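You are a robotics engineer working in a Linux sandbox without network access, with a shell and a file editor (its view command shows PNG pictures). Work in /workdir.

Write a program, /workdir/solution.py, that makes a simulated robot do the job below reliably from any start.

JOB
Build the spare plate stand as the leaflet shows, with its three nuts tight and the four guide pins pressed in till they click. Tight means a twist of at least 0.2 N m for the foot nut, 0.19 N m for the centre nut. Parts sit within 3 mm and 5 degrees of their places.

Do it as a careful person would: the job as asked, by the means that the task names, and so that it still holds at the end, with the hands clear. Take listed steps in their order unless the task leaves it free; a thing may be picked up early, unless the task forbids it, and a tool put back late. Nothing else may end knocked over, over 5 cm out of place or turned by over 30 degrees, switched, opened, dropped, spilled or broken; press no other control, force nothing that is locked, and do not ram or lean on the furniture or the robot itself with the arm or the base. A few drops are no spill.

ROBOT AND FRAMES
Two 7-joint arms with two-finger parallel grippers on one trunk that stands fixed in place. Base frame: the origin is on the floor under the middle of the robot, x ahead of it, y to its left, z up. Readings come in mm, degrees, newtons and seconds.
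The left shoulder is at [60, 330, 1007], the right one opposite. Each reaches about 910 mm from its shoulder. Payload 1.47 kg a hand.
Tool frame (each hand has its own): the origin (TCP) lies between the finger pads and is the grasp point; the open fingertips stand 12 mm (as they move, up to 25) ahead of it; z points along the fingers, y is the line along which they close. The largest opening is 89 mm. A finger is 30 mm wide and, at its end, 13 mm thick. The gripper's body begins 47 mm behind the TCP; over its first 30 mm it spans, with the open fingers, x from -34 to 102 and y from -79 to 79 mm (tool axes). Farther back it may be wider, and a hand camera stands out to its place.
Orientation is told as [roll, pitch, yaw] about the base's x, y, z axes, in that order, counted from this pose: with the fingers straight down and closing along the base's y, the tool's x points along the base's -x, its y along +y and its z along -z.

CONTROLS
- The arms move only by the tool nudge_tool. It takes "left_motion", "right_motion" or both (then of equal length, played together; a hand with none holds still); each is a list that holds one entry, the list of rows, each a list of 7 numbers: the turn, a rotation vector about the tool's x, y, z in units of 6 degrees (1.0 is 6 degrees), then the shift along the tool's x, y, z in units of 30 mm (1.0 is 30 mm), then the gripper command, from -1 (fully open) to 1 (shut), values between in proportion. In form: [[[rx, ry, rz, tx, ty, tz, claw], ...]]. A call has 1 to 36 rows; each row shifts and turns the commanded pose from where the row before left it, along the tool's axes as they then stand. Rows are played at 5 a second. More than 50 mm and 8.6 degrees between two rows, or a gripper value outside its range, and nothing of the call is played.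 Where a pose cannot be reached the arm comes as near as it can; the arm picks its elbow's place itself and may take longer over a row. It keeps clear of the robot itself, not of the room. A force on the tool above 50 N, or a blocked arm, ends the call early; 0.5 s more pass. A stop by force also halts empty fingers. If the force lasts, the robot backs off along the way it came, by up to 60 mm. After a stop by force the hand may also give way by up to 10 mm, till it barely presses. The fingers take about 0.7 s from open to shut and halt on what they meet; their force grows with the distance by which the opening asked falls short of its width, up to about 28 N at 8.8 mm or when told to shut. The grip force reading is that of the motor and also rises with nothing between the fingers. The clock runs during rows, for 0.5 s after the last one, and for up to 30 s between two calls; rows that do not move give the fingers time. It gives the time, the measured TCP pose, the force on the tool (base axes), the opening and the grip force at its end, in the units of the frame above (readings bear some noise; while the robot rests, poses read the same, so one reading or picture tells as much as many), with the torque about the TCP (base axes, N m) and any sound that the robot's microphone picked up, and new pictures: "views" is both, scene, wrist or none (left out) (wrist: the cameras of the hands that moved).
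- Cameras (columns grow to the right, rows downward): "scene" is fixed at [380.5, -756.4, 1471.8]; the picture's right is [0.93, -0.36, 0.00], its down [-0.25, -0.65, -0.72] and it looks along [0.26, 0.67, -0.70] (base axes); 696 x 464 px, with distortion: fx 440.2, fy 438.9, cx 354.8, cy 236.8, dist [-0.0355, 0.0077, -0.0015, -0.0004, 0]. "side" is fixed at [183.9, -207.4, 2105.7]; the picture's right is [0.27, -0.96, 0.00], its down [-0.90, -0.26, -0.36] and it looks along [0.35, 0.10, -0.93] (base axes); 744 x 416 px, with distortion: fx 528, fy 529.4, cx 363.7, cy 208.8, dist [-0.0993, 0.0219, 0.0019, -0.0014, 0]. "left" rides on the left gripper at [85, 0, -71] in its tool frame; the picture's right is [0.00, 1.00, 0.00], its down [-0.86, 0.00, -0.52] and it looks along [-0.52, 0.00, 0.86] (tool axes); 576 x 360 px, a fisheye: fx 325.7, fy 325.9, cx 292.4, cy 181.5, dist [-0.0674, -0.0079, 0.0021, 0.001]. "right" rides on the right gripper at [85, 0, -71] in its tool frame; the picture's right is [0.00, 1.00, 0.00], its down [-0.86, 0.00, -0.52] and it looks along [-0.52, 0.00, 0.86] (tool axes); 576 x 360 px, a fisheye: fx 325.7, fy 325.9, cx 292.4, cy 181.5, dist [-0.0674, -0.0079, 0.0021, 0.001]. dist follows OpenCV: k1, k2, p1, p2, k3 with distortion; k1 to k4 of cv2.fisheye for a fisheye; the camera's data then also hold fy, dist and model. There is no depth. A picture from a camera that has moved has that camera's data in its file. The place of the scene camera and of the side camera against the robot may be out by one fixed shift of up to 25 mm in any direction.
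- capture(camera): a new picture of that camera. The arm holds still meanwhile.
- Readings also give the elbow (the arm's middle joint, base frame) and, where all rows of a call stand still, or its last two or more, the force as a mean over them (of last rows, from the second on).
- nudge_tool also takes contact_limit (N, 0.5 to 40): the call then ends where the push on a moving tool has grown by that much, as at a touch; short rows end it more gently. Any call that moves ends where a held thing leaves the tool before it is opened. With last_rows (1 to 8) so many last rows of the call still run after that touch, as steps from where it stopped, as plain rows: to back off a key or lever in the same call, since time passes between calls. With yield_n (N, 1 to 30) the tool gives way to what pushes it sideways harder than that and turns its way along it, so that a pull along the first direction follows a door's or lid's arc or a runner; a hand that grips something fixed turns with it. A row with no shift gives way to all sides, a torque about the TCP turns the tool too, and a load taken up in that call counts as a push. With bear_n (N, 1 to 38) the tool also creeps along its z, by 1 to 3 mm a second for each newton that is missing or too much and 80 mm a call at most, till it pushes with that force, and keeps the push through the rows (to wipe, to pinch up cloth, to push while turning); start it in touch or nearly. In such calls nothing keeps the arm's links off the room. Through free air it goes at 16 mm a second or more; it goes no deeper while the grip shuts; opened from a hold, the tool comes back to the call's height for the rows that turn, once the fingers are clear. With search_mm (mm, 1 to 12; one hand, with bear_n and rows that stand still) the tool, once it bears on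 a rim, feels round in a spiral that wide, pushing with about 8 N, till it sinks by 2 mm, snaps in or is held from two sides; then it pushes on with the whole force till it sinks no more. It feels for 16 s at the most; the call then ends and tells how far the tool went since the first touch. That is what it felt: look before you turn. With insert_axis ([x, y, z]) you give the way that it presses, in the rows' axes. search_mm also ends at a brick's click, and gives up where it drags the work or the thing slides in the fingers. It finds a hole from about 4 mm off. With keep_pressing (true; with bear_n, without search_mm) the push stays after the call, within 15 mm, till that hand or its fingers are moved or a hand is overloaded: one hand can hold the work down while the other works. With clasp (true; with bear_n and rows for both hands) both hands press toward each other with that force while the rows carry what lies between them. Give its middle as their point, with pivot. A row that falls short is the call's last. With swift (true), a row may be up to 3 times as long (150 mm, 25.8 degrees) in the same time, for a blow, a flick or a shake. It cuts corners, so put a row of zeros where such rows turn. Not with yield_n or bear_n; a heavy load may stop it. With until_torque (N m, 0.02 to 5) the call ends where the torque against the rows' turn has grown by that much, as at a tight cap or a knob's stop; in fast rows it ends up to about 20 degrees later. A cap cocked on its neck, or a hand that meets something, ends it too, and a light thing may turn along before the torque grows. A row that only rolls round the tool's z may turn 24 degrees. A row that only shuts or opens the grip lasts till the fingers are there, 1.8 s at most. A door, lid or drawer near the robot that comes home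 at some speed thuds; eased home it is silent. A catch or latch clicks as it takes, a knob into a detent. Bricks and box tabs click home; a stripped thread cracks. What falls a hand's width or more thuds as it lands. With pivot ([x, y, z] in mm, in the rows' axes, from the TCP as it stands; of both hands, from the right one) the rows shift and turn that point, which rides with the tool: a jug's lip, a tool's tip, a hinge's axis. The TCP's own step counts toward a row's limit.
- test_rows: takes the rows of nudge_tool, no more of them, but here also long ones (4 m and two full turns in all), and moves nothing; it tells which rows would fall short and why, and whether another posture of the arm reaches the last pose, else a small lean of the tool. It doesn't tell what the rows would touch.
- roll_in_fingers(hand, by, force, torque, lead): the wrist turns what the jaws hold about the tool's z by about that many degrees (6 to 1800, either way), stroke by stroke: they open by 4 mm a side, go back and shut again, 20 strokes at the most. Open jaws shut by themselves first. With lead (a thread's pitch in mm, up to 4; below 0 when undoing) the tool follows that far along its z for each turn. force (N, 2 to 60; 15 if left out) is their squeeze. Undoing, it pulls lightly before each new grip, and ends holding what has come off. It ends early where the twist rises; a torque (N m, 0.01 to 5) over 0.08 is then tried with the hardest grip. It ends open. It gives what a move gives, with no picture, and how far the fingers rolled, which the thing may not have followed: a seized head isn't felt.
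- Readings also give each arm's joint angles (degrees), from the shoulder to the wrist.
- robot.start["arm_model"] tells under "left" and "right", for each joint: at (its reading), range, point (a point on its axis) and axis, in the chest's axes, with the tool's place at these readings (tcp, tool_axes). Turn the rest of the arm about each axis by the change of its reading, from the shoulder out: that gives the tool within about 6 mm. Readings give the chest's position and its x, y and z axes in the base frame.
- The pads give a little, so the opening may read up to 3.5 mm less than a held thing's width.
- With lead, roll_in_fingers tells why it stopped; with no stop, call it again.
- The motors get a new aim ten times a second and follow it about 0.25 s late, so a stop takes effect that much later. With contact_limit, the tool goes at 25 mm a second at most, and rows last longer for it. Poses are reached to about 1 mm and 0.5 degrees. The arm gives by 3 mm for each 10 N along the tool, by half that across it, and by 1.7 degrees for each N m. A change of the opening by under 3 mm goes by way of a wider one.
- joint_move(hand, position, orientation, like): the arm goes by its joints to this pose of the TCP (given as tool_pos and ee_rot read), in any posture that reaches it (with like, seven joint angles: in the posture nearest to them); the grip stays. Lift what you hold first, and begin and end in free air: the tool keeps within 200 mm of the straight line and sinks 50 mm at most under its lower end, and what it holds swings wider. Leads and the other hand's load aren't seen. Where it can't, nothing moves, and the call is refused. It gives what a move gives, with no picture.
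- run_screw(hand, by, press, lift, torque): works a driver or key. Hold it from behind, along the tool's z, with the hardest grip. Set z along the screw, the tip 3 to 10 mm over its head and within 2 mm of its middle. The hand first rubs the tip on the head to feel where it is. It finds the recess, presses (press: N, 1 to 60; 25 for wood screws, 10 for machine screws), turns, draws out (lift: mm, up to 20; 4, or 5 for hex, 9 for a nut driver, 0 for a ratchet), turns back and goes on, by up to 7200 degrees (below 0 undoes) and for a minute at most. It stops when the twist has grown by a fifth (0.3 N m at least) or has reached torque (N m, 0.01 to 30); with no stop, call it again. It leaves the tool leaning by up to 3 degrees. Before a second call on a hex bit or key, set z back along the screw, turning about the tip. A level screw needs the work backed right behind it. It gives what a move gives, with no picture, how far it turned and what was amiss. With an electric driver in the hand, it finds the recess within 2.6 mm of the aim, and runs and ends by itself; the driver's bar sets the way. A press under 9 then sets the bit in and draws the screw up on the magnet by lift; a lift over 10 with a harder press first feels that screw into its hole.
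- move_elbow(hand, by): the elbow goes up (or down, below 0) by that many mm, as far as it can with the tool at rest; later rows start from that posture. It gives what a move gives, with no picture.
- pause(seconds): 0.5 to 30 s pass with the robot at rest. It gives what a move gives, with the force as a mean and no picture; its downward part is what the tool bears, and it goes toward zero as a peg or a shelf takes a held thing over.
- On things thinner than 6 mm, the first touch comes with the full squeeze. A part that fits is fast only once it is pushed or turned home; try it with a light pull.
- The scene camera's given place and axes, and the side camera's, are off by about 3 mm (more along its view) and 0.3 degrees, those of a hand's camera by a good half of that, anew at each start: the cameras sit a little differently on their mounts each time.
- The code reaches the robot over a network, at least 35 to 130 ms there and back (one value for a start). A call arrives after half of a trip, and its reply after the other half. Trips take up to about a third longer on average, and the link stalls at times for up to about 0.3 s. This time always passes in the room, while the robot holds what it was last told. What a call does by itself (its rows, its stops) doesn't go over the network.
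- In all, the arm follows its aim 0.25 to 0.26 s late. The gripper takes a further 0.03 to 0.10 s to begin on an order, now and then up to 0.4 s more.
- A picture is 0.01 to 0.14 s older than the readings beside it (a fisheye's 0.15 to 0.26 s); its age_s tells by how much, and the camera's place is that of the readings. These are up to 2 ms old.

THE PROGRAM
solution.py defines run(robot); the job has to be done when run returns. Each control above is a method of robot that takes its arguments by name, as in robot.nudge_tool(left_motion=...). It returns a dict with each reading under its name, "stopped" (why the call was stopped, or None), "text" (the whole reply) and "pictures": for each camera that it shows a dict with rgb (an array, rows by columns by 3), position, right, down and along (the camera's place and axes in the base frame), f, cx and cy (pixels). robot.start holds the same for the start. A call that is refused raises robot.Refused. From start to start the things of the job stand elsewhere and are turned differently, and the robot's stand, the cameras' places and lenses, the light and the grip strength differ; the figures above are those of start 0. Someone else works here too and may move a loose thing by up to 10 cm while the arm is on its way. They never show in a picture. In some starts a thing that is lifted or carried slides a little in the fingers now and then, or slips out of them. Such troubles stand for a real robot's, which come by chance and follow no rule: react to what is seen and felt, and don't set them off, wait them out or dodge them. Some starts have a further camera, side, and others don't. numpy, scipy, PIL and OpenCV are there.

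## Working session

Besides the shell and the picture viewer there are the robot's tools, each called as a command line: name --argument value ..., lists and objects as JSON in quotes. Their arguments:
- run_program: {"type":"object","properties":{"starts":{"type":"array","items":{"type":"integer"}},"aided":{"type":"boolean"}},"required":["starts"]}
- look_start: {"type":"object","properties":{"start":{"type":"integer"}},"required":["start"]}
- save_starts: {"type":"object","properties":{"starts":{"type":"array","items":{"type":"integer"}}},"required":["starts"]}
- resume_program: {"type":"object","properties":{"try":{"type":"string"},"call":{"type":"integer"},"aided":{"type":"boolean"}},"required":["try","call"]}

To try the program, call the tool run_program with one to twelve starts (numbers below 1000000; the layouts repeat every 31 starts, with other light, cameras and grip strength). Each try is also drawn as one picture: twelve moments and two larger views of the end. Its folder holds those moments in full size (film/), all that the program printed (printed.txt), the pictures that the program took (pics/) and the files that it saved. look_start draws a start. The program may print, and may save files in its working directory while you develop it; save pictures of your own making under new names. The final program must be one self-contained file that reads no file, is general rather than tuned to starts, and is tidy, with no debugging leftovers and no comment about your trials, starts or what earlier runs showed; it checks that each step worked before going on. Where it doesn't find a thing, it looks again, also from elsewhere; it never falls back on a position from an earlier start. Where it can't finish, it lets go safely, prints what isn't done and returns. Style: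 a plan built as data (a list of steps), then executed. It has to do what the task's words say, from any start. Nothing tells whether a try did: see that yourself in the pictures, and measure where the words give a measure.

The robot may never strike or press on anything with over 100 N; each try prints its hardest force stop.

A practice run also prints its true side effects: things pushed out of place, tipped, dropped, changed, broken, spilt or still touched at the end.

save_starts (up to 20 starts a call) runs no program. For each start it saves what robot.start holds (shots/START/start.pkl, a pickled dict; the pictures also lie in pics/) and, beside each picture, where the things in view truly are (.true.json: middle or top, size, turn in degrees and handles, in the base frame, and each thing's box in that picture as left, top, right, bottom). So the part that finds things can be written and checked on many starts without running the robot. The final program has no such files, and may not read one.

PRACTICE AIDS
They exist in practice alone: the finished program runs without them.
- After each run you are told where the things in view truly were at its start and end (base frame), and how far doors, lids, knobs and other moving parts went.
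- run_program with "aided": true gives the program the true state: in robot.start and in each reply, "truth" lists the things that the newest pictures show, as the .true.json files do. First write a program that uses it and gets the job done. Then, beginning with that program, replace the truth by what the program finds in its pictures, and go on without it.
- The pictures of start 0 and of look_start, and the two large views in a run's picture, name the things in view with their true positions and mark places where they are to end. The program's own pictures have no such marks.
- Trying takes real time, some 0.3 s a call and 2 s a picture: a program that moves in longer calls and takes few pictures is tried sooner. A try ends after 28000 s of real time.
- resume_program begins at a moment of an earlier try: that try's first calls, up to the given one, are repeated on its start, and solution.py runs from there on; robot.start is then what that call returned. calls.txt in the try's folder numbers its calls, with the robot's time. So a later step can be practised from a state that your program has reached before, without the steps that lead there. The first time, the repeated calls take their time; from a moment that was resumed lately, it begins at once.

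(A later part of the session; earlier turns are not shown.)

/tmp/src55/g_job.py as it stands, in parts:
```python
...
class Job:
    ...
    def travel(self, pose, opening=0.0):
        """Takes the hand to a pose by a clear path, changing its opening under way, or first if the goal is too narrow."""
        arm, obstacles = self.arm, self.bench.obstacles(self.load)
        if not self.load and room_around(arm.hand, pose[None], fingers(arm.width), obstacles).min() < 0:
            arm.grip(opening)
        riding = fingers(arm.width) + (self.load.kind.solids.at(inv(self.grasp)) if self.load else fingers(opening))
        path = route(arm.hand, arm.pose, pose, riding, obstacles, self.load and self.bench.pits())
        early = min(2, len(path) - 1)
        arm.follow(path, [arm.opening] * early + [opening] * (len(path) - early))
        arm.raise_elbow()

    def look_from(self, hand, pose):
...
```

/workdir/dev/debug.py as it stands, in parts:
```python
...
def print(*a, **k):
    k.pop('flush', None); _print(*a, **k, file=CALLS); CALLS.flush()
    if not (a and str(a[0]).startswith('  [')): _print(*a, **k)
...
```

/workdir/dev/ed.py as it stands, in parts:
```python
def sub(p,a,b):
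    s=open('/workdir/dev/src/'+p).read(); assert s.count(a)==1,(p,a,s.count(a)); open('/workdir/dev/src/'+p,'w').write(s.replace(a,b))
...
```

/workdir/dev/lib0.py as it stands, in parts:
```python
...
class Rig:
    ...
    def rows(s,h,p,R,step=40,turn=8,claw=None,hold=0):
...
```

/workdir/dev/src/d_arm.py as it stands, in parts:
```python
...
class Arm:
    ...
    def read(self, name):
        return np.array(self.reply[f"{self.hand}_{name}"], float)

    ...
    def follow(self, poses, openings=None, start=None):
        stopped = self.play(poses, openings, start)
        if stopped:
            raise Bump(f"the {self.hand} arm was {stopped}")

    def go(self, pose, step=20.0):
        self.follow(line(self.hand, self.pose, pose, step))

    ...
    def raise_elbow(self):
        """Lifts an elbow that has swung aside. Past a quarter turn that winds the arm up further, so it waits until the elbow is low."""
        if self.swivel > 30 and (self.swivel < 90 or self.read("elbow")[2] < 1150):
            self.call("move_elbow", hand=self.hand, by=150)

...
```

```bash
cd /workdir && sed -n '62,84p;106p;119,175p' runs/037_start149/trace.txt | cut -c1-330
```

```text
  [52 124] fit still_there fit column [742.43 329.8  740.     0.     0.    48.94] change [ 0.11  0.51  0.    0.    0.   -0.21] sup 0.96
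53 125.7 nudge l3 {'contact_limit': 8} [743.3, 328.4, 880.7] [0.1, 9.9, -131.0] F[0.3, -0.2, 0.1] T[-0.03, 0.04, 0.02] w54.1 0.1 J[-5, 43, 11]  
54 127.3 nudge l2 {'contact_limit': 8} [741.4, 329.1, 855.3] [-0.1, 10.3, -131.0] F[-1.3, -0.4, -0.2] T[0.0, 0.0, 0.0] w54.1 0.0 J[-5, 44, 11]  
55 128.3 pause l {'seconds': 0.5} [741.3, 329.0, 855.3] [-0.1, 10.3, -131.0] F[-0.4, 0.0, -0.1] T[-0.03, -0.02, 0.0] w54.1 0.1 J[-5, 44, 11]  
  [56 128] fit still_there fit column [742.27 330.21 740.     0.     0.    48.72] change [-0.16  0.41  0.    0.    0.   -0.22] sup 0.89
57 129.4 nudge l1  [740.9, 329.1, 850.9] [0.0, 9.8, -131.5] F[-0.4, -0.4, -0.4] T[0.0, 0.02, -0.03] w54.1 0.2 J[-5, 44, 11]  
58 130.9 nudge l1  [740.8, 329.2, 851.0] [0.2, 9.9, -131.5] F[-1.0, 0.0, 0.4] T[-0.16, 0.08, -0.04] w42.9 27.7 J[-5, 44, 11]  
59 131.9 pause l {'seconds': 0.5} [740.8, 329.1, 851.0] [0.2, 9.9, -131.5] F[-0.4, -0.3, -0.5] T[0.28, -0.34, 0.02] w42.9 27.7 J[-5, 44, 11]  
  [60 132] fit carry_out take column [741.61 329.62 739.9   -0.13   0.26  48.65] change [-0.68 -0.58 -0.1  -0.15  0.23  0.18] sup 0.95
61 133.4 nudge l3  [741.5, 330.1, 875.5] [0.2, 9.8, -131.5] F[-0.1, 0.2, -4.3] T[-0.01, 0.05, 0.01] w42.9 27.9 J[-5, 43, 11]  
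62 139.5 nudge l24  [531.8, 23.2, 906.5] [0.1, 9.9, 89.7] F[0.4, 0.6, -0.2] T[0.01, -0.01, 0.02] w0.1 22.6 J[-12, 25, 48] STOP row 24 (left): the held thing left the tool 
set the column on the base: the part slipped out of the left hand
63 140.3 nudge l1  [531.8, 23.2, 906.4] [0.1, 10.0, 89.8] F[-0.4, 0.1, 0.5] T[-0.02, 0.02, 0.01] w0.1 22.5 J[-12, 25, 48]  
  [63 140] DROP column [531.73  22.08 795.3   -0.03   0.16 -90.04]
64 141.5 nudge l3  [531.1, 24.0, 966.8] [0.1, 10.0, 89.8] F[0.6, 0.2, -0.2] T[-0.02, 0.03, -0.04] w0.1 22.9 J[-14, 20, 50]  
65 146.2 nudge l20  [521.2, 450.8, 1120.5] [-0.1, 0.0, -165.4] F[-0.2, -0.1, 0.7] T[-0.01, -0.02, 0.0] w88.7 0.0 J[-38, 1, 23]  
66 147.6 joint l  [520.9, 449.5, 1120.4] [-0.1, 0.1, -165.5] F[0.3, 0.0, 0.1] T[-0.04, 0.0, -0.01] w88.7 0.0 J[-38, 1, 23]  
  [66 148] STEP 2 set the column on the base
67 152.6 nudge l18  [555.6, 34.8, 940.8] [-0.1, 12.0, -153.0] F[-0.2, 0.1, 0.3] T[0.02, -0.02, -0.03] w88.7 0.1 J[-2, 23, 42]  
68 153.6 move_ l {'by': 150} [555.3, 34.8, 941.1] [-0.1, 12.0, -153.1] F[-0.5, 0.6, 0.0] T[0.02, -0.03, 0.0] w88.7 0.3 J[6, 20, 32]  ['left hand out of reach, approached as far as the arm can: row 1']
69 154.7 pause l {'seconds': 0.5} [555.3, 34.7, 941.2] [-0.1, 12.0, -153.1] F[-0.1, -0.1, -0.1] T[-0.03, 0.01, -0.01] w88.7 0.0 J[6, 20, 32]  
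71 157.6 nudge l10  [500.3, 41.9, 937.7] [0.1, 31.1, 146.9] F[-0.3, 0.1, 0.1] T[-0.03, 0.01, 0.01] w88.7 0.1 J[-1, -3, 35]  
72 158.4 move_ l {'by': 150} [500.4, 41.6, 937.9] [0.1, 31.1, 146.9] F[0.5, 0.1, -0.1] T[0.0, 0.03, -0.02] w88.7 0.1 J[-1, -3, 35]  ['left hand out of reach, approached as far as the arm can: row 1']
91 208.1 nudge l20  [771.4, 294.9, 878.4] [-172.8, 86.6, -53.4] F[-0.1, -1.2, -5.6] T[0.06, 0.03, 0.01] w81.0 28.0 J[-60, 115, 96] STOP row 20 (left): the arm was blocked (forearm on something outside) ['the left forearm leant on something, up to 66 N', 'hardest press of base, trunk or arm so far: 47 N']
103 226.9 nudge l4  [635.9, 29.4, 838.8] [0.3, -8.6, -176.6] F[-0.2, 0.1, -0.4] T[0.01, -0.01, -0.01] w88.8 0.1 J[31, 51, -9]  ['hardest press of base, trunk or arm so far: 47 N']
104 227.9 pause l {'seconds': 0.5} [635.8, 29.4, 838.6] [0.3, -8.7, -176.6] F[0.5, 0.0, 0.1] T[-0.01, -0.05, -0.03] w88.8 0.0 J[31, 51, -9]  ['hardest press of base, trunk or arm so far: 47 N']
  [105 228] fit still_there fit column lying flat [627.39  30.56 746.28  -0.17   5.08   3.29] change [ 1.   -0.21 -0.23 -0.03 -0.38  0.03] sup 0.87
106 231.3 nudge l12  [493.7, 105.5, 1036.3] [-0.3, 31.0, 179.6] F[0.0, -1.0, 0.9] T[0.02, 0.04, 0.01] w88.8 0.1 J[41, -16, -8]  ['hardest press of base, trunk or arm so far: 47 N']
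107 232.4 pause l {'seconds': 0.5} [494.0, 105.9, 1035.9] [-0.4, 30.9, 179.6] F[0.0, 0.0, 0.0] T[-0.01, -0.01, 0.01] w88.8 0.1 J[41, -16, -8]  ['hardest press of base, trunk or arm so far: 47 N']
109 234.4 nudge l6  [494.5, -53.9, 1035.2] [0.2, 31.0, -179.9] F[-0.5, 0.5, -0.2] T[-0.01, -0.03, 0.02] w88.8 0.0 J[46, 5, 2]  ['hardest press of base, trunk or arm so far: 47 N']
110 235.4 pause l {'seconds': 0.5} [494.6, -53.8, 1035.2] [0.2, 31.0, -179.9] F[-0.2, 0.5, 0.2] T[-0.01, 0.03, 0.0] w88.8 0.0 J[46, 5, 2]  ['hardest press of base, trunk or arm so far: 47 N']
  [111 235] discover find_stand 2 ['base'] -> base [531.  26. 740.   0.   0.  90.] cpu 1.28
  [111 235] STEP 2 set the column on the base
  [111 235] plan tip left column lying flat [627.39  30.56 746.28  -0.17   5.08   3.29] lean 0.0 cost 2.71 goal [780.35 313.4  809.12] cpu 0.47
112 240.9 nudge l12  [652.2, 32.9, 825.6] [0.3, -5.2, -176.7] F[-0.7, 1.1, 0.4] T[0.02, 0.0, 0.04] w88.8 0.2 J[26, 52, -1]  ['hardest press of base, trunk or arm so far: 47 N']
113 242.0 pause l {'seconds': 0.5} [652.5, 32.9, 826.5] [0.3, -5.2, -176.7] F[0.5, 0.4, 0.6] T[0.03, -0.02, 0.02] w88.8 0.0 J[26, 51, -1]  ['hardest press of base, trunk or arm so far: 47 N']
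  [114 242] fit still_there fit column lying flat [627.52  30.46 746.32  -0.22   5.15   3.37] change [ 0.13 -0.11  0.05 -0.05  0.06  0.09] sup 0.94
115 244.0 nudge l2 {'contact_limit': 8} [656.1, 31.7, 797.7] [0.3, -5.2, -176.7] F[0.2, 0.1, 0.4] T[-0.02, 0.01, 0.03] w88.8 0.1 J[26, 54, -1]  ['hardest press of base, trunk or arm so far: 47 N']
116 245.6 nudge l2 {'contact_limit': 8} [655.6, 32.6, 771.1] [-0.2, -5.0, -176.6] F[0.7, -0.4, 0.4] T[0.0, -0.01, -0.07] w88.8 0.1 J[27, 56, -1]  ['hardest press of base, trunk or arm so far: 47 N']
117 246.7 pause l {'seconds': 0.5} [655.5, 32.6, 771.2] [-0.2, -5.0, -176.6] F[-0.2, 0.0, -0.3] T[0.0, 0.0, 0.0] w88.8 0.1 J[27, 56, -1]  ['hardest press of base, trunk or arm so far: 47 N']
  [118 247] fit still_there fit column lying flat [627.46  30.36 746.46  -0.1    5.47   3.38] change [-0.06 -0.09  0.13  0.1   0.33 -0.  ] sup 0.94
119 247.7 nudge l1  [654.1, 30.9, 767.9] [0.3, -5.2, -176.7] F[0.4, 0.5, 1.4] T[0.02, 0.0, 0.0] w88.8 0.1 J[26, 56, -1]  ['hardest press of base, trunk or arm so far: 47 N']
120 248.5 nudge l1  [653.9, 32.4, 767.3] [0.1, -5.6, -176.6] F[0.1, 0.0, 0.1] T[-0.02, -0.04, 0.02] w88.8 0.0 J[26, 57, -1]  ['hardest press of base, trunk or arm so far: 47 N']
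121 249.9 nudge l1  [653.9, 32.2, 767.6] [0.1, -5.6, -176.7] F[-1.2, -0.1, 1.9] T[0.43, 0.28, 0.17] w80.8 27.6 J[26, 57, -1]  ['hardest press of base, trunk or arm so far: 47 N']
122 251.0 pause l {'seconds': 0.5} [653.9, 32.1, 767.6] [0.1, -5.6, -176.7] F[-0.4, 0.2, -0.1] T[0.05, 0.32, -0.15] w80.8 28.1 J[26, 57, -1]  ['hardest press of base, trunk or arm so far: 47 N']
  [123 251] fit carry_out take column lying flat [627.41  30.71 746.5   -0.12   5.57   3.35] change [-0.04  0.18  0.04 -0.03  0.1   0.05] sup 0.88
124 252.4 nudge l3  [654.3, 32.1, 791.3] [-0.2, -5.7, -176.6] F[0.2, 0.4, -5.3] T[0.01, -0.2, 0.02] w80.8 28.0 J[26, 55, -1]  ['hardest press of base, trunk or arm so far: 47 N']
125 257.0 nudge l19  [768.9, 294.1, 878.2] [-176.8, 87.5, 63.2] F[-0.2, 0.4, -4.9] T[0.0, -0.03, -0.01] w80.8 28.1 J[59, 84, -67]  ['hardest press of base, trunk or arm so far: 47 N']
126 258.8 move_ l {'by': 150} [769.5, 294.0, 878.8] [178.9, 87.4, 58.9] F[0.0, 0.6, -4.8] T[-0.01, 0.0, 0.01] w80.8 28.2 J[23, 61, 0]  ['left hand out of reach, approached as far as the arm can: row 1', 'hardest press of base, trunk or arm so far: 47 N']
127 259.9 pause l {'seconds': 0.5} [768.8, 294.5, 877.6] [-178.0, 87.4, 62.1] F[0.3, 0.4, -5.1] T[0.01, 0.04, 0.0] w80.8 27.5 J[23, 61, -1]  ['hardest press of base, trunk or arm so far: 47 N']
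  [128 260] load column lying flat change [-0.12  0.32  0.64  0.02 -0.06  0.18] sup 0.82 mid [767.3  291.55 853.73]
129 262.1 nudge l2 {'contact_limit': 8} [766.6, 290.2, 853.1] [-177.1, 86.9, 62.9] F[0.5, -0.8, -5.2] T[0.02, 0.02, 0.0] w80.8 27.5 J[24, 65, -1]  ['hardest press of base, trunk or arm so far: 47 N']
130 263.3 nudge l1 {'contact_limit': 8} [768.2, 292.2, 839.6] [176.6, 86.9, 56.3] F[-0.2, 0.0, -4.9] T[-0.06, 0.02, -0.01] w80.8 27.5 J[24, 67, -1]  ['hardest press of base, trunk or arm so far: 47 N']
131 264.8 nudge l4 {'contact_limit': 4} [769.0, 291.9, 832.2] [-178.9, 86.9, 60.9] F[-1.2, 0.3, -3.3] T[0.01, 0.06, -0.05] w80.8 28.0 J[24, 68, -1] STOP row 4 (left): contact; the commanded pose now lies on the row's line, as far along as the tool got ['hardest press of base, trunk or arm so far: 47 N']
132 265.5 nudge l1  [768.5, 291.8, 832.3] [-178.9, 87.0, 60.8] F[0.3, -0.1, -2.4] T[0.06, 0.15, 0.0] w80.8 27.9 J[24, 68, -1]  ['hardest press of base, trunk or arm so far: 47 N']
133 266.5 nudge l1  [768.5, 292.1, 831.1] [-179.1, 87.0, 60.6] F[0.0, -0.2, 0.0] T[0.0, -0.01, -0.01] w88.7 0.1 J[24, 68, -1]  ['hardest press of base, trunk or arm so far: 47 N']
134 268.1 nudge l5  [767.6, 293.0, 917.1] [-177.5, 87.0, 62.2] F[0.0, -0.3, -1.1] T[0.06, -0.01, 0.01] w88.7 0.1 J[24, 56, -2]  ['hardest press of base, trunk or arm so far: 47 N']
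135 269.1 pause l {'seconds': 0.5} [767.7, 292.9, 917.3] [-178.8, 87.0, 60.9] F[-0.4, 0.1, -0.2] T[-0.03, 0.01, 0.0] w88.7 0.0 J[24, 56, -2]  ['hardest press of base, trunk or arm so far: 47 N']
  [136 269] fit still_there fit column [768.21 291.47 740.     0.     0.   149.97] change [ 0.21 -0.53  0.    0.    0.   -0.03] sup 0.73
  [136 269] fit still_there fit column [768.15 291.17 740.     0.     0.   150.55] change [ 0.15 -0.83  0.    0.    0.    0.55] sup 0.84
  [136 269] plan fit left column [768.15 291.17 740.     0.     0.   150.55] lean 18.0 cost 0.81 goal [530.55  25.79 753.  ] cpu 0.04
137 273.5 nudge l17  [766.1, 292.2, 911.4] [0.1, 18.2, 150.5] F[0.2, 0.0, 0.9] T[0.0, -0.02, 0.0] w54.0 0.1 J[-31, 49, 49]  ['hardest press of base, trunk or arm so far: 47 N']
138 274.7 move_ l {'by': 150} [765.6, 291.7, 911.3] [0.1, 18.3, 150.6] F[0.0, 0.2, 0.5] T[0.04, 0.01, 0.01] w54.0 0.1 J[-18, 41, 27]  ['left hand out of reach, approached as far as the arm can: row 1', 'hardest press of base, trunk or arm so far: 47 N']
139 275.7 pause l {'seconds': 0.5} [765.5, 291.2, 911.4] [0.1, 18.3, 150.6] F[0.5, -0.6, 0.4] T[0.03, -0.03, -0.02] w54.0 0.0 J[-18, 41, 27]  ['hardest press of base, trunk or arm so far: 47 N']
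  [140 276] fit still_there fit column [768.9  291.93 740.     0.     0.   149.97] change [ 0.75  0.76  0.    0.    0.   -0.58] sup 0.93
141 277.8 nudge l2 {'contact_limit': 8} [767.7, 293.5, 881.7] [0.1, 17.8, 150.1] F[-0.2, -0.5, -0.2] T[0.0, -0.02, -0.01] w54.0 0.1 J[-17, 44, 26]  ['hardest press of base, trunk or arm so far: 47 N']
142 279.4 nudge l2 {'contact_limit': 8} [766.0, 293.4, 856.5] [-0.4, 18.1, 149.9] F[-0.1, -0.9, -0.3] T[-0.03, 0.0, 0.02] w54.0 0.0 J[-17, 45, 25]  ['hardest press of base, trunk or arm so far: 47 N']
143 280.4 pause l {'seconds': 0.5} [766.3, 293.1, 856.9] [-0.4, 18.1, 149.9] F[0.3, 0.0, 0.3] T[-0.01, 0.0, 0.0] w54.0 0.1 J[-17, 45, 25]  ['hardest press of base, trunk or arm so far: 47 N']
  [144 280] fit still_there fit column [768.99 292.22 740.     0.     0.   149.84] change [ 0.09  0.29  0.    0.    0.   -0.13] sup 0.91
145 281.5 nudge l1  [768.1, 292.4, 851.2] [0.2, 17.7, 150.0] F[0.1, -0.2, 0.7] T[0.02, 0.01, -0.04] w54.0 0.1 J[-17, 46, 25]  ['hardest press of base, trunk or arm so far: 47 N']
146 282.4 nudge l1  [767.1, 293.5, 852.2] [0.1, 18.2, 149.5] F[-0.2, 0.4, -0.1] T[-0.01, 0.02, -0.01] w54.0 0.0 J[-18, 46, 26]  ['hardest press of base, trunk or arm so far: 47 N']
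147 283.9 nudge l1  [767.2, 293.7, 852.4] [0.2, 18.2, 149.5] F[-1.0, -1.0, -1.0] T[-0.08, -0.07, -0.04] w43.1 27.9 J[-18, 46, 26]  ['hardest press of base, trunk or arm so far: 47 N']
148 284.9 pause l {'seconds': 0.5} [767.1, 293.5, 852.3] [0.0, 18.2, 149.5] F[0.7, -1.4, 0.3] T[-0.07, -0.21, -0.01] w43.1 27.5 J[-18, 46, 26]  ['hardest press of base, trunk or arm so far: 47 N']
  [149 285] fit carry_out take column [769.14 292.55 739.93   0.    -0.09 149.83] change [ 0.08  0.21 -0.07  0.04  0.08  0.33] sup 0.92
150 286.4 nudge l3  [767.4, 292.8, 877.5] [0.1, 18.2, 149.5] F[0.5, 0.5, -4.8] T[0.04, 0.03, 0.0] w43.1 27.4 J[-18, 44, 26]  ['hardest press of base, trunk or arm so far: 47 N']
151 290.1 nudge l15  [532.7, 28.4, 908.3] [0.0, 18.2, 89.9] F[-0.1, -0.6, -4.3] T[0.0, -0.04, -0.02] w43.1 28.2 J[-17, 22, 49]  ['hardest press of base, trunk or arm so far: 47 N']
152 291.2 move_ l {'by': 150} [533.6, 28.4, 908.1] [0.0, 18.2, 90.0] F[-1.0, 0.1, -4.1] T[0.02, 0.02, 0.0] w43.1 28.2 J[-7, 19, 38]  ['left hand out of reach, approached as far as the arm can: row 1', 'hardest press of base, trunk or arm so far: 47 N']
153 292.2 pause l {'seconds': 0.5} [533.6, 28.6, 907.9] [0.0, 18.2, 90.0] F[-0.1, 0.6, -5.6] T[0.03, 0.0, 0.05] w43.1 28.3 J[-7, 19, 38]  ['hardest press of base, trunk or arm so far: 47 N']
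  [154 292] load column change [ 0.22  0.02 -0.15  0.03 -0.01 -0.05] sup 0.94 mid [533.85  26.46 863.39]
  [154 292] stand 1.0 [-0.48  0.06  0.01  0.    0.    0.04]
  [154 292] fit take_aim sight_stand base [530.48  25.29 740.01   0.     0.    90.  ] change [-0.01 -0.02  0.01 -0.    0.    0.01] sup 1.0
```

View /workdir/runs/037_start149/film.png

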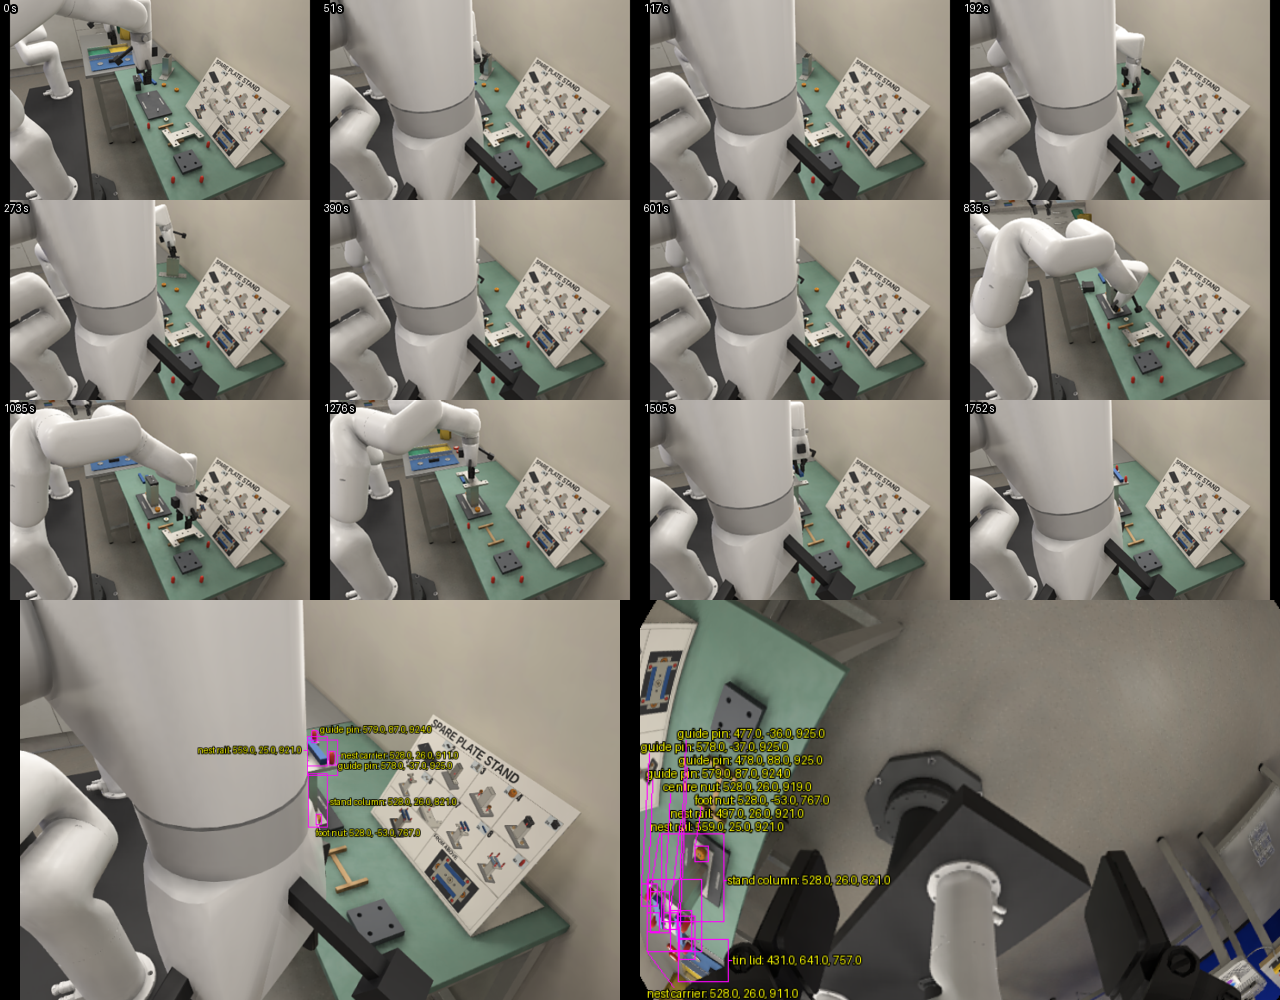

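```bash
cd /workdir && cat > dev/elb.py <<'E'
import re,glob,sys
for f in sorted(sum([glob.glob(f'runs/{r}_*/trace.txt') for r in sys.argv[1:]],[])):
    prev=None; out=[]
    for l in open(f):
        m=re.match(r'(\d+) [\d.]+ (\w+) ([lr])(\d*) .*?(\[[-\d., ]+\]) (\[[-\d., ]+\]) F.* J\[(-?\d+), (-?\d+), (-?\d+)\]',l)
        if not m: continue
        J=list(map(int,m.groups()[6:9]))
        if (J[1]>70 or abs(J[2])>70) and m[2]=='nudge' and int(m[4])>3 and 'until' not in l:
            out.append(f"{m[1]} {m[3]}{m[4]} {m[5]} {m[6]} J{J} from {prev}")
        prev=(m[5],m[6],J)
    if out: print(f,len(out)); print('   '+'\n   '.join(sorted(out,key=lambda s:-int(s.split('J[')[1].split(',')[1]))[:2]))
E
python dev/elb.py 033 037 | cut -c1-220
```

```text
runs/033_start101/trace.txt 1
   137 l13 [526.5, 7.6, 793.7] [-0.2, 39.2, 125.3] J[-22, 55, 71] from ('[532.8, 7.3, 793.5]', '[0.2, 39.0, 55.4]', [0, 43, 27])
runs/033_start104/trace.txt 6
   458 l16 [522.3, 452.6, 1117.9] [-0.1, 0.1, -165.4] J[-94, 19, 94] from ('[478.4, 27.0, 976.6]', '[-0.1, 0.2, 150.7]', [-88, -17, 117])
   425 l4 [478.9, 28.5, 946.4] [-0.2, 17.9, 90.8] J[-42, 13, 76] from ('[479.4, 28.8, 957.4]', '[-0.3, 17.8, 90.3]', [-44, 12, 78])
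runs/033_start106/trace.txt 4
   988 r30 [453.5, 200.0, 816.9] [0.3, 65.5, 150.3] J[100, 75, -53] from ('[473.6, 216.2, 795.3]', '[0.2, -24.9, -30.2]', [54, 56, 11])
   994 r4 [455.1, 198.7, 770.1] [0.4, 65.3, 150.3] J[85, 71, -26] from ('[455.2, 198.0, 776.6]', '[-0.9, 65.4, 149.2]', [86, 70, -26])
runs/033_start97/trace.txt 1
   358 l11 [769.2, 14.2, 868.3] [-0.5, 54.3, 119.3] J[-24, 78, 68] from ('[903.9, 183.8, 848.7]', '[0.6, 54.7, -167.8]', [24, 70, -28])
runs/033_start99/trace.txt 1
   614 l4 [441.9, 31.8, 801.4] [0.1, 79.6, -90.0] J[58, 76, -2] from ('[441.7, 31.6, 809.5]', '[-0.1, 79.5, -90.2]', [58, 75, -2])
runs/037_start141/trace.txt 1
   582 l31 [662.7, 32.1, 812.5] [0.1, 57.4, 75.0] J[-27, 83, 70] from ('[652.9, 14.9, 796.7]', '[0.5, -32.3, -120.2]', [6, 60, 22])
runs/037_start147/trace.txt 1
   492 r10 [531.9, -212.6, 926.7] [0.0, 12.0, 136.2] J[-80, -19, 93] from ('[478.0, -205.8, 923.8]', '[-0.2, 30.8, -163.5]', [-13, -21, 35])
runs/037_start149/trace.txt 2
   91 l20 [771.4, 294.9, 878.4] [-172.8, 86.6, -53.4] J[-60, 115, 96] from ('[633.3, 30.7, 793.5]', '[0.0, -5.1, -176.7]', [21, 50, 9])
   125 l19 [768.9, 294.1, 878.2] [-176.8, 87.5, 63.2] J[59, 84, -67] from ('[654.3, 32.1, 791.3]', '[-0.2, -5.7, -176.6]', [26, 55, -1])
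```

```bash
cd /workdir && cp -r dev/src dev/src_bak11 && python - <<'E'
exec(open('dev/ed.py').read())
sub('g_job.py','''        arm.follow(path, [arm.opening] * early + [opening] * (len(path) - early))
        arm.raise_elbow()
''','''        arm.cruise(path, [arm.opening] * early + [opening] * (len(path) - early))
''')
sub('d_arm.py','''    def go(self, pose, step=20.0):
''','''    def cruise(self, poses, openings):
        """Follows a long path. Where the tool leans far the elbow tends to sink, so it is lifted every few rows."""
        halts = [row for row in range(3, len(poses) - 1, 3) if -poses[row][2, 2] < math.cos(math.radians(45))]
        for first, last in zip([0, *halts], [*halts, len(poses)]):
            self.follow(poses[first:last], openings[first:last])
            self.raise_elbow()

    def go(self, pose, step=20.0):
''')
E
python dev/mk.py quiet exp=dev/x7.py; ls runs/037_start149/pics | head -5; ls runs/037_start149/pics | wc -l; ls *.png dev/*.png 2>/dev/null | head -20
```

```text
000_left.json
000_left.png
000_right.json
000_right.png
000_scene.json
282
```

run_program --starts '[131,136,109,122,128,119,107,110,112,114,117,126]' --aided true

```text
start 131: the program ran to its end; ended at 5303 s after 3376 calls; force stops 0; side effects: ps carrier was dropped, not set down; ps rail was dropped, not set down; ps rail was dropped, not set down; ps column was dropped, not set down; picture: runs/038_start131/film.png
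truly, at the start (base frame, mm): stand column middle [735.0, 328.0, 808.0], turned -22.0 degrees; stand slide middle [681.0, 152.0, 785.0], turned 162.0 degrees; nest carrier middle [566.0, -251.0, 760.0], turned -100.0 degrees; nest rail middle [546.0, 296.0, 748.0], turned 105.0 degrees; nest rail middle [845.0, 67.0, 748.0], turned -83.0 degrees; foot nut middle [585.0, 136.0, 748.0], turned -124.0 degrees; foot nut middle [479.0, 39.0, 748.0], turned -113.0 degrees; centre nut middle [772.0, -6.0, 746.0], turned -19.0 degrees; guide pin middle [543.0, -505.0, 759.0], turned -38.0 degrees; guide pin middle [503.0, -424.0, 759.0], turned 132.0 degrees; guide pin middle [707.0, -186.0, 759.0], turned -91.0 degrees; guide pin middle [487.0, -479.0, 759.0], turned -85.0 degrees; stand base middle [580.0, -25.0, 757.0], turned -90.0 degrees; wooden rest middle [566.0, -251.0, 746.0], turned -100.0 degrees; parts holder middle [580.0, -430.0, 748.0], turned -90.0 degrees
truly, at the end (base frame, mm): stand column middle [572.0, -22.0, 821.0], turned 94.0 degrees; stand slide middle [571.0, -22.0, 879.0], turned 94.0 degrees; nest carrier middle [571.0, -22.0, 904.0], turned 94.0 degrees; nest rail middle [542.0, -26.0, 921.0], turned 93.0 degrees; nest rail middle [600.0, -21.0, 921.0], turned 93.0 degrees; foot nut middle [567.0, 55.0, 767.0], turned 62.0 degrees; foot nut middle [577.0, -101.0, 767.0], turned 54.0 degrees; centre nut middle [571.0, -22.0, 919.0], turned 56.0 degrees; guide pin middle [557.0, -515.0, 747.0], turned -161.0 degrees; guide pin middle [514.0, -366.0, 747.0], turned -116.0 degrees; guide pin middle [543.0, 135.0, 759.0], turned -56.0 degrees; guide pin middle [520.0, -477.0, 747.0], turned 131.0 degrees; tin lid middle [480.0, 588.0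, 757.0], turned -90.0 degrees
jected)
   injected drop carrier row 10 [ 577.  -25. 1002.]
lay the carrier on the slide: the part slipped out (injected)
   injected drop centre nut row 4 [744.  -3. 976.]
put on the centre nut: the part slipped out (injected)
put on the centre nut: the part slipped out of the left hand
   injected drop rail row 4 [ 551.  236. 1000.]
lay rail 1: the part slipped out (injected)
   injected drop rail row 5 [725.  66. 975.]
lay rail 2: the part slipped out (injected)
lay rail 2: the part slipped out of the left hand
   injected drop guide pin row 6 [ 689. -174. 1006.]
press in guide pin 1: the part slipped out (injected)
press in guide pin 1: the guide pin does not go into its place
press in guide pin 1: the guide pin does not go into its place
press in guide pin 1: the guide pin does not go into its place
press in guide pin 1: the guide pin does not go into its place
   FAILED press in guide pin 1
   injected drop guide pin row 6 [656. -55. 977.]
press in guide pin 2: the part slipped out (injected)
press in guide pin 2: the guide pin has shifted in the hand and does not go into its place
press in guide pin 2: the guide pin does not go into its place
press in guide pin 2: the guide pin does not go into its place
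press in guide pin 2: the guide pin does not go into its place
   FAILED press in guide pin 2
press in guide pin 3: the guide pin does not go into its place
press in guide pin 3: the guide pin has shifted in the hand and does not go into its place
press in guide pin 3: the guide pin does not go into its place
press in guide pin 3: the stand is not where it was
press in guide pin 3: the part slipped out of the right hand
   FAILED press in guide pin 3
press in guide pin 4: the guide pin does not go into its place
press in guide pin 4: the guide pin does not go into its place
press in guide pin 4: the guide pin has shifted in the hand and does not go into its place
press in guide pin 4: the guide pin does not go into its place
press in guide pin 4: the guide pin has shifted in the hand and does not go into its place
   FAILED press in guide pin 4
check the rails and pins: the guide pin does not go into its place
check the rails and pins: no rail is within reach
check the rails and pins: the guide pin does not go into its place
check the rails and pins: the guide pin does not go into its place
check the rails and pins: the guide pin does not go into its place
   FAILED check the rails and pins
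The stand is built.
END call 3376 t 5303 real 7613 cpu 763

start 136: the program ran to its end; ended at 2055 s after 1015 calls; force stops 0; side effects: none; picture: runs/038_start136/film.png
truly, at the start (base frame, mm): stand column middle [799.0, 261.0, 808.0], turned -5.0 degrees; stand slide middle [576.0, 161.0, 785.0], turned 87.0 degrees; nest carrier middle [596.0, -239.0, 760.0], turned 85.0 degrees; nest rail middle [471.0, 282.0, 748.0], turned 85.0 degrees; nest rail middle [608.0, 283.0, 748.0], turned -76.0 degrees; foot nut middle [745.0, 132.0, 748.0], turned 73.0 degrees; foot nut middle [688.0, 29.0, 748.0], turned -108.0 degrees; centre nut middle [837.0, 1.0, 746.0], turned 28.0 degrees; guide pin middle [499.0, -226.0, 759.0], turned 5.0 degrees; guide pin middle [602.0, -349.0, 759.0], turned -136.0 degrees; guide pin middle [495.0, -475.0, 759.0], turned 38.0 degrees; guide pin middle [697.0, -214.0, 759.0], turned 66.0 degrees; wooden rest middle [570.0, -258.0, 746.0], turned -98.0 degrees; stand base middle [580.0, -25.0, 757.0], turned -90.0 degrees; parts holder middle [580.0, -430.0, 748.0], turned -90.0 degrees
truly, at the end (base frame, mm): stand column middle [579.0, -25.0, 821.0], turned -90.0 degrees; stand slide middle [579.0, -25.0, 879.0], turned 90.0 degrees; nest carrier middle [579.0, -25.0, 911.0], turned 90.0 degrees; nest rail middle [610.0, -25.0, 921.0], turned 90.0 degrees; nest rail middle [548.0, -25.0, 921.0], turned -90.0 degrees; foot nut middle [578.0, 53.0, 767.0], turned 41.0 degrees; foot nut middle [579.0, -103.0, 767.0], turned -119.0 degrees; centre nut middle [579.0, -25.0, 919.0], turned -29.0 degrees; guide pin middle [629.0, -87.0, 925.0], turned -22.0 degrees; guide pin middle [630.0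, 37.0, 924.0], turned -121.0 degrees; guide pin middle [529.0, -87.0, 924.0], turned 68.0 degrees; guide pin middle [529.0, 37.0, 925.0], turned 96.0 degrees; tin lid middle [480.0, 588.0, 757.0], turned -90.0 degrees
   injected drop foot nut row 1 [640.  54. 827.]
put on the first foot nut: the part slipped out (injected)
   injected drop centre nut row 7 [567. 105. 974.]
put on the centre nut: the part slipped out (injected)
   injected drop rail row 2 [614. 253. 964.]
lay rail 1: the part slipped out (injected)
   injected drop rail row 2 [508. 236. 895.]
lay rail 2: the part slipped out (injected)
   injected drop guide pin row 7 [ 531. -186. 1036.]
press in guide pin 1: the part slipped out (injected)
   injected drop guide pin row 2 [ 601. -351.  972.]
press in guide pin 2: the part slipped out (injected)
The stand is built.
END call 1015 t 2055 real 2847 cpu 286

start 109: the program ran to its end; ended at 3712 s after 1357 calls; force stops 0; side effects: ps pin on the floor; picture: runs/038_start109/film.png
truly, at the start (base frame, mm): stand column middle [675.0, 238.0, 808.0], turned -3.0 degrees; stand slide middle [716.0, 26.0, 785.0], turned -11.0 degrees; nest carrier middle [557.0, -340.0, 760.0], turned -89.0 degrees; nest rail middle [545.0, 306.0, 748.0], turned -177.0 degrees; nest rail middle [542.0, 117.0, 748.0], turned 96.0 degrees; foot nut middle [634.0, 109.0, 748.0], turned -36.0 degrees; foot nut middle [653.0, -331.0, 748.0], turned -68.0 degrees; centre nut middle [830.0, -41.0, 746.0], turned 35.0 degrees; guide pin middle [479.0, -230.0, 759.0], turned -74.0 degrees; guide pin middle [561.0, -644.0, 759.0], turned -49.0 degrees; guide pin middle [662.0, -506.0, 759.0], turned 44.0 degrees; guide pin middle [481.0, -475.0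, 759.0], turned 72.0 degrees; stand base middle [580.0, -125.0, 757.0], turned -90.0 degrees; wooden rest middle [557.0, -340.0, 746.0], turned -89.0 degrees
truly, at the end (base frame, mm): stand column middle [580.0, -124.0, 821.0], turned -90.0 degrees; stand slide middle [580.0, -124.0, 879.0], turned -90.0 degrees; nest carrier middle [580.0, -125.0, 911.0], turned 90.0 degrees; nest rail middle [611.0, -125.0, 921.0], turned -90.0 degrees; nest rail middle [550.0, -124.0, 921.0], turned 90.0 degrees; foot nut middle [580.0, -47.0, 767.0], turned -44.0 degrees; foot nut middle [580.0, -203.0, 767.0], turned -118.0 degrees; centre nut middle [580.0, -124.0, 919.0], turned -19.0 degrees; guide pin middle [282.0, -384.0, 7.0], turned -54.0 degrees; guide pin middle [631.0, -63.0, 925.0], turned 11.0 degrees; guide pin middle [530.0, -186.0, 924.0], turned -58.0 degrees; guide pin middle [530.0, -62.0, 925.0], turned -123.0 degrees; steriliser tin middle [480.0, 702.0, 758.0], turned -90.0 degrees; tin lid middle [480.0, 488.0, 757.0], turned -90.0 degrees
set the column on the base: the part slipped out of the left hand
   injected drop foot nut row 1 [603.  21. 827.]
put on the first foot nut: the part slipped out (injected)
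   injected drop centre nut row 6 [732. -67. 976.]
put on the centre nut: the part slipped out (injected)
   injected drop rail row 8 [ 549.  -86. 1000.]
lay rail 1: the part slipped out (injected)
lay rail 2: the part slipped out of the left hand
   injected drop guide pin row 1 [ 458. -258.  874.]
press in guide pin 1: the part slipped out (injected)
   injected drop guide pin row 6 [ 650. -406. 1005.]
press in guide pin 2: the part slipped out (injected)
press in guide pin 4: no guide pin is within reach
press in guide pin 4: no guide pin is within reach
press in guide pin 4: no guide pin is within reach
press in guide pin 4: no guide pin is within reach
press in guide pin 4: no guide pin is within reach
   FAILED press in guide pin 4
check the rails and pins: no guide pin is within reach
check the rails and pins: no guide pin is within reach
check the rails and pins: no guide pin is within reach
check the rails and pins: no guide pin is within reach
check the rails and pins: no guide pin is within reach
   FAILED check the rails and pins
The stand is built.
END call 1357 t 3712 real 5865 cpu 1364

start 122: the program ran to its end; ended at 1048 s after 168 calls; force stops 0; side effects: ps column on the floor; picture: runs/038_start122/film.png
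truly, at the start (base frame, mm): stand column middle [767.0, 215.0, 808.0], turned -90.0 degrees; stand slide middle [673.0, 156.0, 785.0], turned 80.0 degrees; nest carrier middle [570.0, -258.0, 760.0], turned 123.0 degrees; nest rail middle [579.0, 380.0, 748.0], turned -122.0 degrees; nest rail middle [861.0, 112.0, 748.0], turned -118.0 degrees; foot nut middle [772.0, 7.0, 748.0], turned 133.0 degrees; foot nut middle [654.0, 301.0, 748.0], turned 36.0 degrees; centre nut middle [613.0, 140.0, 746.0], turned 178.0 degrees; guide pin middle [538.0, -383.0, 759.0], turned -82.0 degrees; guide pin middle [730.0, -411.0, 759.0], turned -82.0 degrees; guide pin middle [694.0, -218.0, 759.0], turned -64.0 degrees; guide pin middle [663.0, -513.0, 759.0], turned 51.0 degrees; wooden rest middle [580.0, -244.0, 746.0], turned -85.0 degrees; stand base middle [630.0, -25.0, 757.0], turned -90.0 degrees
truly, at the end (base frame, mm): stand column middle [257.0, 81.0, 55.0], turned -74.0 degrees; stand slide middle [673.0, 156.0, 785.0], turned 80.0 degrees; nest carrier middle [570.0, -258.0, 760.0], turned 123.0 degrees; nest rail middle [579.0, 380.0, 748.0], turned -122.0 degrees; nest rail middle [861.0, 112.0, 748.0], turned -118.0 degrees; foot nut middle [772.0, 7.0, 748.0], turned 133.0 degrees; foot nut middle [654.0, 301.0, 748.0], turned 36.0 degrees; centre nut middle [613.0, 140.0, 746.0], turned 178.0 degrees; guide pin middle [538.0, -383.0, 759.0], turned -82.0 degrees; guide pin middle [730.0, -411.0, 759.0], turned -82.0 degrees; guide pin middle [694.0, -218.0, 759.0], turned -64.0 degrees; guide pin middle [663.0, -513.0, 759.0], turned 51.0 degrees; tin lid middle [530.0, 588.0, 757.0], turned -90.0 degrees
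   injected drop column row 9 [ 628.  -24. 1007.]
set the column on the base: the part slipped out (injected)
set the column on the base: no column is within reach
set the column on the base: no column is within reach
set the column on the base: no column is within reach
set the column on the base: no column is within reach
Not done: set the column on the base, make room for the foot nuts, put on the first foot nut, tighten the first foot nut, put on the second foot nut, tighten the second foot nut, put the slide in the column, bring far parts nearer, lay the carrier on the slide, put on the centre nut, tighten the centre nut, lay rail 1, lay rail 2, press in guide pin 1, press in guide pin 2, press in guide pin 3, press in guide pin 4, check the rails and pins, take the hands away
END call 168 t 1048 real 5061 cpu 1538

start 128: the program ran to its end; ended at 5780 s after 1611 calls; force stops 0; side effects: ps rail on the floor; ps pin on the floor; ps rail was dropped, not set down; ps carrier was dropped, not set down; ps rail was dropped, not set down; picture: runs/038_start128/film.png
truly, at the start (base frame, mm): stand column middle [747.0, 236.0, 808.0], turned -88.0 degrees; stand slide middle [917.0, 187.0, 785.0], turned 44.0 degrees; nest carrier middle [660.0, -248.0, 757.0], turned 146.0 degrees; nest rail middle [533.0, 250.0, 748.0], turned 103.0 degrees; nest rail middle [629.0, 227.0, 748.0], turned -145.0 degrees; foot nut middle [574.0, 148.0, 748.0], turned -177.0 degrees; foot nut middle [856.0, 20.0, 748.0], turned 143.0 degrees; centre nut middle [744.0, -440.0, 746.0], turned 120.0 degrees; guide pin middle [716.0, -515.0, 759.0], turned 43.0 degrees; guide pin middle [533.0, -136.0, 759.0], turned 54.0 degrees; guide pin middle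 [548.0, -413.0, 759.0], turned -16.0 degrees; guide pin middle [623.0, -527.0, 759.0], turned -151.0 degrees; stand base middle [630.0, -25.0, 757.0], turned -90.0 degrees; wooden rest middle [605.0, -251.0, 746.0], turned -105.0 degrees
truly, at the end (base frame, mm): stand column middle [629.0, -24.0, 821.0], turned -90.0 degrees; stand slide middle [629.0, -24.0, 879.0], turned -89.0 degrees; nest carrier middle [628.0, -24.0, 911.0], turned -89.0 degrees; nest rail middle [268.0, 631.0, 9.0], turned 135.0 degrees; nest rail middle [597.0, -25.0, 921.0], turned 90.0 degrees; foot nut middle [628.0, 53.0, 767.0], turned 41.0 degrees; foot nut middle [629.0, -103.0, 767.0], turned 161.0 degrees; centre nut middle [629.0, -24.0, 919.0], turned -122.0 degrees; guide pin middle [678.0, 39.0, 924.0], turned 85.0 degrees; guide pin middle [470.0, -163.0, 7.0], turned 95.0 degrees; guide pin middle [577.0, 38.0, 925.0], turned 148.0 degrees; guide pin middle [579.0, -86.0, 925.0], turned -105.0 degrees; tin lid middle [530.0, 588.0, 757.0], turned -90.0 degrees
   injected drop foot nut row 6 [624.  68. 826.]
put on the first foot nut: the part slipped out (injected)
   injected drop slide row 4 [699.   4. 996.]
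put the slide in the column: the part slipped out (injected)
put the slide in the column: the part slipped out of the left hand
put the slide in the column: no slide is within reach
   injected drop carrier row 4 [ 660. -235. 1005.]
lay the carrier on the slide: the part slipped out (injected)
   injected drop centre nut row 11 [ 666. -163.  975.]
put on the centre nut: the part slipped out (injected)
   injected drop rail row 7 [ 638.  176. 1001.]
lay rail 1: the part slipped out (injected)
   injected drop rail row 9 [ 577.  263. 1094.]
lay rail 2: the part slipped out (injected)
lay rail 2: no rail is within reach
lay rail 2: no rail is within reach
lay rail 2: no rail is within reach
lay rail 2: no rail is within reach
   FAILED lay rail 2
   injected drop guide pin row 6 [ 515. -102.  974.]
press in guide pin 1: the part slipped out (injected)
   injected drop guide pin row 1 [ 717. -514.  941.]
press in guide pin 2: the part slipped out (injected)
press in guide pin 4: no guide pin is within reach
press in guide pin 4: no guide pin is within reach
press in guide pin 4: no guide pin is within reach
press in guide pin 4: no guide pin is within reach
press in guide pin 4: no guide pin is within reach
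   FAILED press in guide pin 4
check the rails and pins: no rail is within reach
check the rails and pins: no rail is within reach
check the rails and pins: no rail is within reach
check the rails and pins: no rail is within reach
check the rails and pins: no rail is within reach
   FAILED check the rails and pins
The stand is built.
END call 1611 t 5780 real 8442 cpu 3192

start 119: the program ran to its end; ended at 1987 s after 594 calls; force stops 0; side effects: none; picture: runs/038_start119/film.png
truly, at the start (base frame, mm): stand column middle [844.0, 35.0, 808.0], turned -149.0 degrees; stand slide middle [582.0, 78.0, 785.0], turned 90.0 degrees; nest carrier middle [679.0, -369.0, 756.0], turned -20.0 degrees; nest rail middle [760.0, 194.0, 748.0], turned -97.0 degrees; nest rail middle [622.0, 260.0, 748.0], turned -61.0 degrees; foot nut middle [816.0, -159.0, 748.0], turned 101.0 degrees; foot nut middle [658.0, 106.0, 748.0], turned -56.0 degrees; centre nut middle [535.0, -119.0, 746.0], turned -97.0 degrees; guide pin middle [697.0, -572.0, 759.0], turned 170.0 degrees; guide pin middle [529.0, -470.0, 759.0], turned -67.0 degrees; guide pin middle [590.0, -611.0, 759.0], turned -149.0 degrees; guide pin middle [547.0, -346.0, 759.0], turned -166.0 degrees; wooden rest middle [616.0, -381.0, 746.0], turned -92.0 degrees; stand base middle [630.0, -125.0, 757.0], turned -90.0 degrees; parts holder middle [630.0, -530.0, 748.0], turned -90.0 degrees
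truly, at the end (base frame, mm): stand column middle [629.0, -124.0, 821.0], turned -90.0 degrees; stand slide middle [717.0, -196.0, 769.0], turned -171.0 degrees; nest carrier middle [679.0, -369.0, 756.0], turned -20.0 degrees; nest rail middle [760.0, 194.0, 748.0], turned -97.0 degrees; nest rail middle [622.0, 260.0, 748.0], turned -61.0 degrees; foot nut middle [630.0, -203.0, 767.0], turned -144.0 degrees; foot nut middle [628.0, -47.0, 767.0], turned 49.0 degrees; centre nut middle [535.0, -119.0, 746.0], turned -97.0 degrees; guide pin middle [697.0, -572.0, 759.0], turned 170.0 degrees; guide pin middle [529.0, -470.0, 759.0], turned -67.0 degrees; guide pin middle [590.0, -611.0, 759.0], turned -149.0 degrees; guide pin middle [547.0, -346.0, 759.0], turned -166.0 degrees
make room for the foot nuts: the part slipped out of the left hand
   injected drop foot nut row 10 [622.  50. 856.]
put on the first foot nut: the part slipped out (injected)
   injected drop slide row 10 [ 629. -120. 1026.]
put the slide in the column: the part slipped out (injected)
put the slide in the column: no slide is within reach
put the slide in the column: no slide is within reach
put the slide in the column: no slide is within reach
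put the slide in the column: no slide is within reach
Not done: put the slide in the column, bring far parts nearer, lay the carrier on the slide, put on the centre nut, tighten the centre nut, lay rail 1, lay rail 2, press in guide pin 1, press in guide pin 2, press in guide pin 3, press in guide pin 4, check the rails and pins, take the hands away
END call 594 t 1987 real 5184 cpu 1394

start 107: the program ran to its end; ended at 1041 s after 176 calls; force stops 0; side effects: none; picture: runs/038_start107/film.png
truly, at the start (base frame, mm): stand column middle [734.0, 87.0, 808.0], turned -4.0 degrees; stand slide middle [574.0, 202.0, 785.0], turned 108.0 degrees; nest carrier middle [495.0, -324.0, 760.0], turned -85.0 degrees; nest rail middle [431.0, 143.0, 748.0], turned 106.0 degrees; nest rail middle [678.0, 340.0, 748.0], turned -2.0 degrees; foot nut middle [599.0, -306.0, 748.0], turned 14.0 degrees; foot nut middle [791.0, 197.0, 748.0], turned -79.0 degrees; centre nut middle [523.0, 102.0, 746.0], turned -154.0 degrees; guide pin middle [456.0, -539.0, 759.0], turned -127.0 degrees; guide pin middle [608.0, -468.0, 759.0], turned 89.0 degrees; guide pin middle [439.0, -199.0, 759.0], turned 62.0 degrees; guide pin middle [612.0, -378.0, 759.0], turned -98.0 degrees; wooden rest middle [495.0, -324.0, 746.0], turned -85.0 degrees; stand base middle [530.0, -75.0, 757.0], turned -90.0 degrees; parts holder middle [530.0, -480.0, 748.0], turned -90.0 degrees; tin lid middle [430.0, 538.0, 757.0], turned -90.0 degrees
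truly, at the end (base frame, mm): stand column middle [610.0, -22.0, 819.0], turned -64.0 degrees; stand slide middle [574.0, 202.0, 785.0], turned 108.0 degrees; nest carrier middle [495.0, -324.0, 760.0], turned -85.0 degrees; nest rail middle [431.0, 143.0, 748.0], turned 106.0 degrees; nest rail middle [678.0, 340.0, 748.0], turned -2.0 degrees; foot nut middle [599.0, -306.0, 748.0], turned 14.0 degrees; foot nut middle [791.0, 197.0, 748.0], turned -79.0 degrees; centre nut middle [523.0, 102.0, 746.0], turned -154.0 degrees; guide pin middle [456.0, -539.0, 759.0], turned -127.0 degrees; guide pin middle [608.0, -468.0, 759.0], turned 89.0 degrees; guide pin middle [439.0, -199.0, 759.0], turned 62.0 degrees; guide pin middle [612.0, -378.0, 759.0], turned -98.0 degrees; tin lid middle [430.0, 538.0, 757.0], turned -90.0 degrees; steriliser tin middle [430.0, 752.0, 758.0], turned -90.0 degrees
   injected drop column row 10 [547. -61. 938.]
set the column on the base: the part slipped out (injected)
set the column on the base: no column is within reach
set the column on the base: no column is within reach
set the column on the base: no column is within reach
set the column on the base: no column is within reach
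Not done: set the column on the base, make room for the foot nuts, put on the first foot nut, tighten the first foot nut, put on the second foot nut, tighten the second foot nut, put the slide in the column, bring far parts nearer, lay the carrier on the slide, put on the centre nut, tighten the centre nut, lay rail 1, lay rail 2, press in guide pin 1, press in guide pin 2, press in guide pin 3, press in guide pin 4, check the rails and pins, take the hands away
END call 176 t 1041 real 4984 cpu 1554

start 110: the program ran to its end; ended at 2215 s after 1064 calls; force stops 0; side effects: ps rail was dropped, not set down; ps slide was dropped, not set down; ps rail was dropped, not set down; picture: runs/038_start110/film.png
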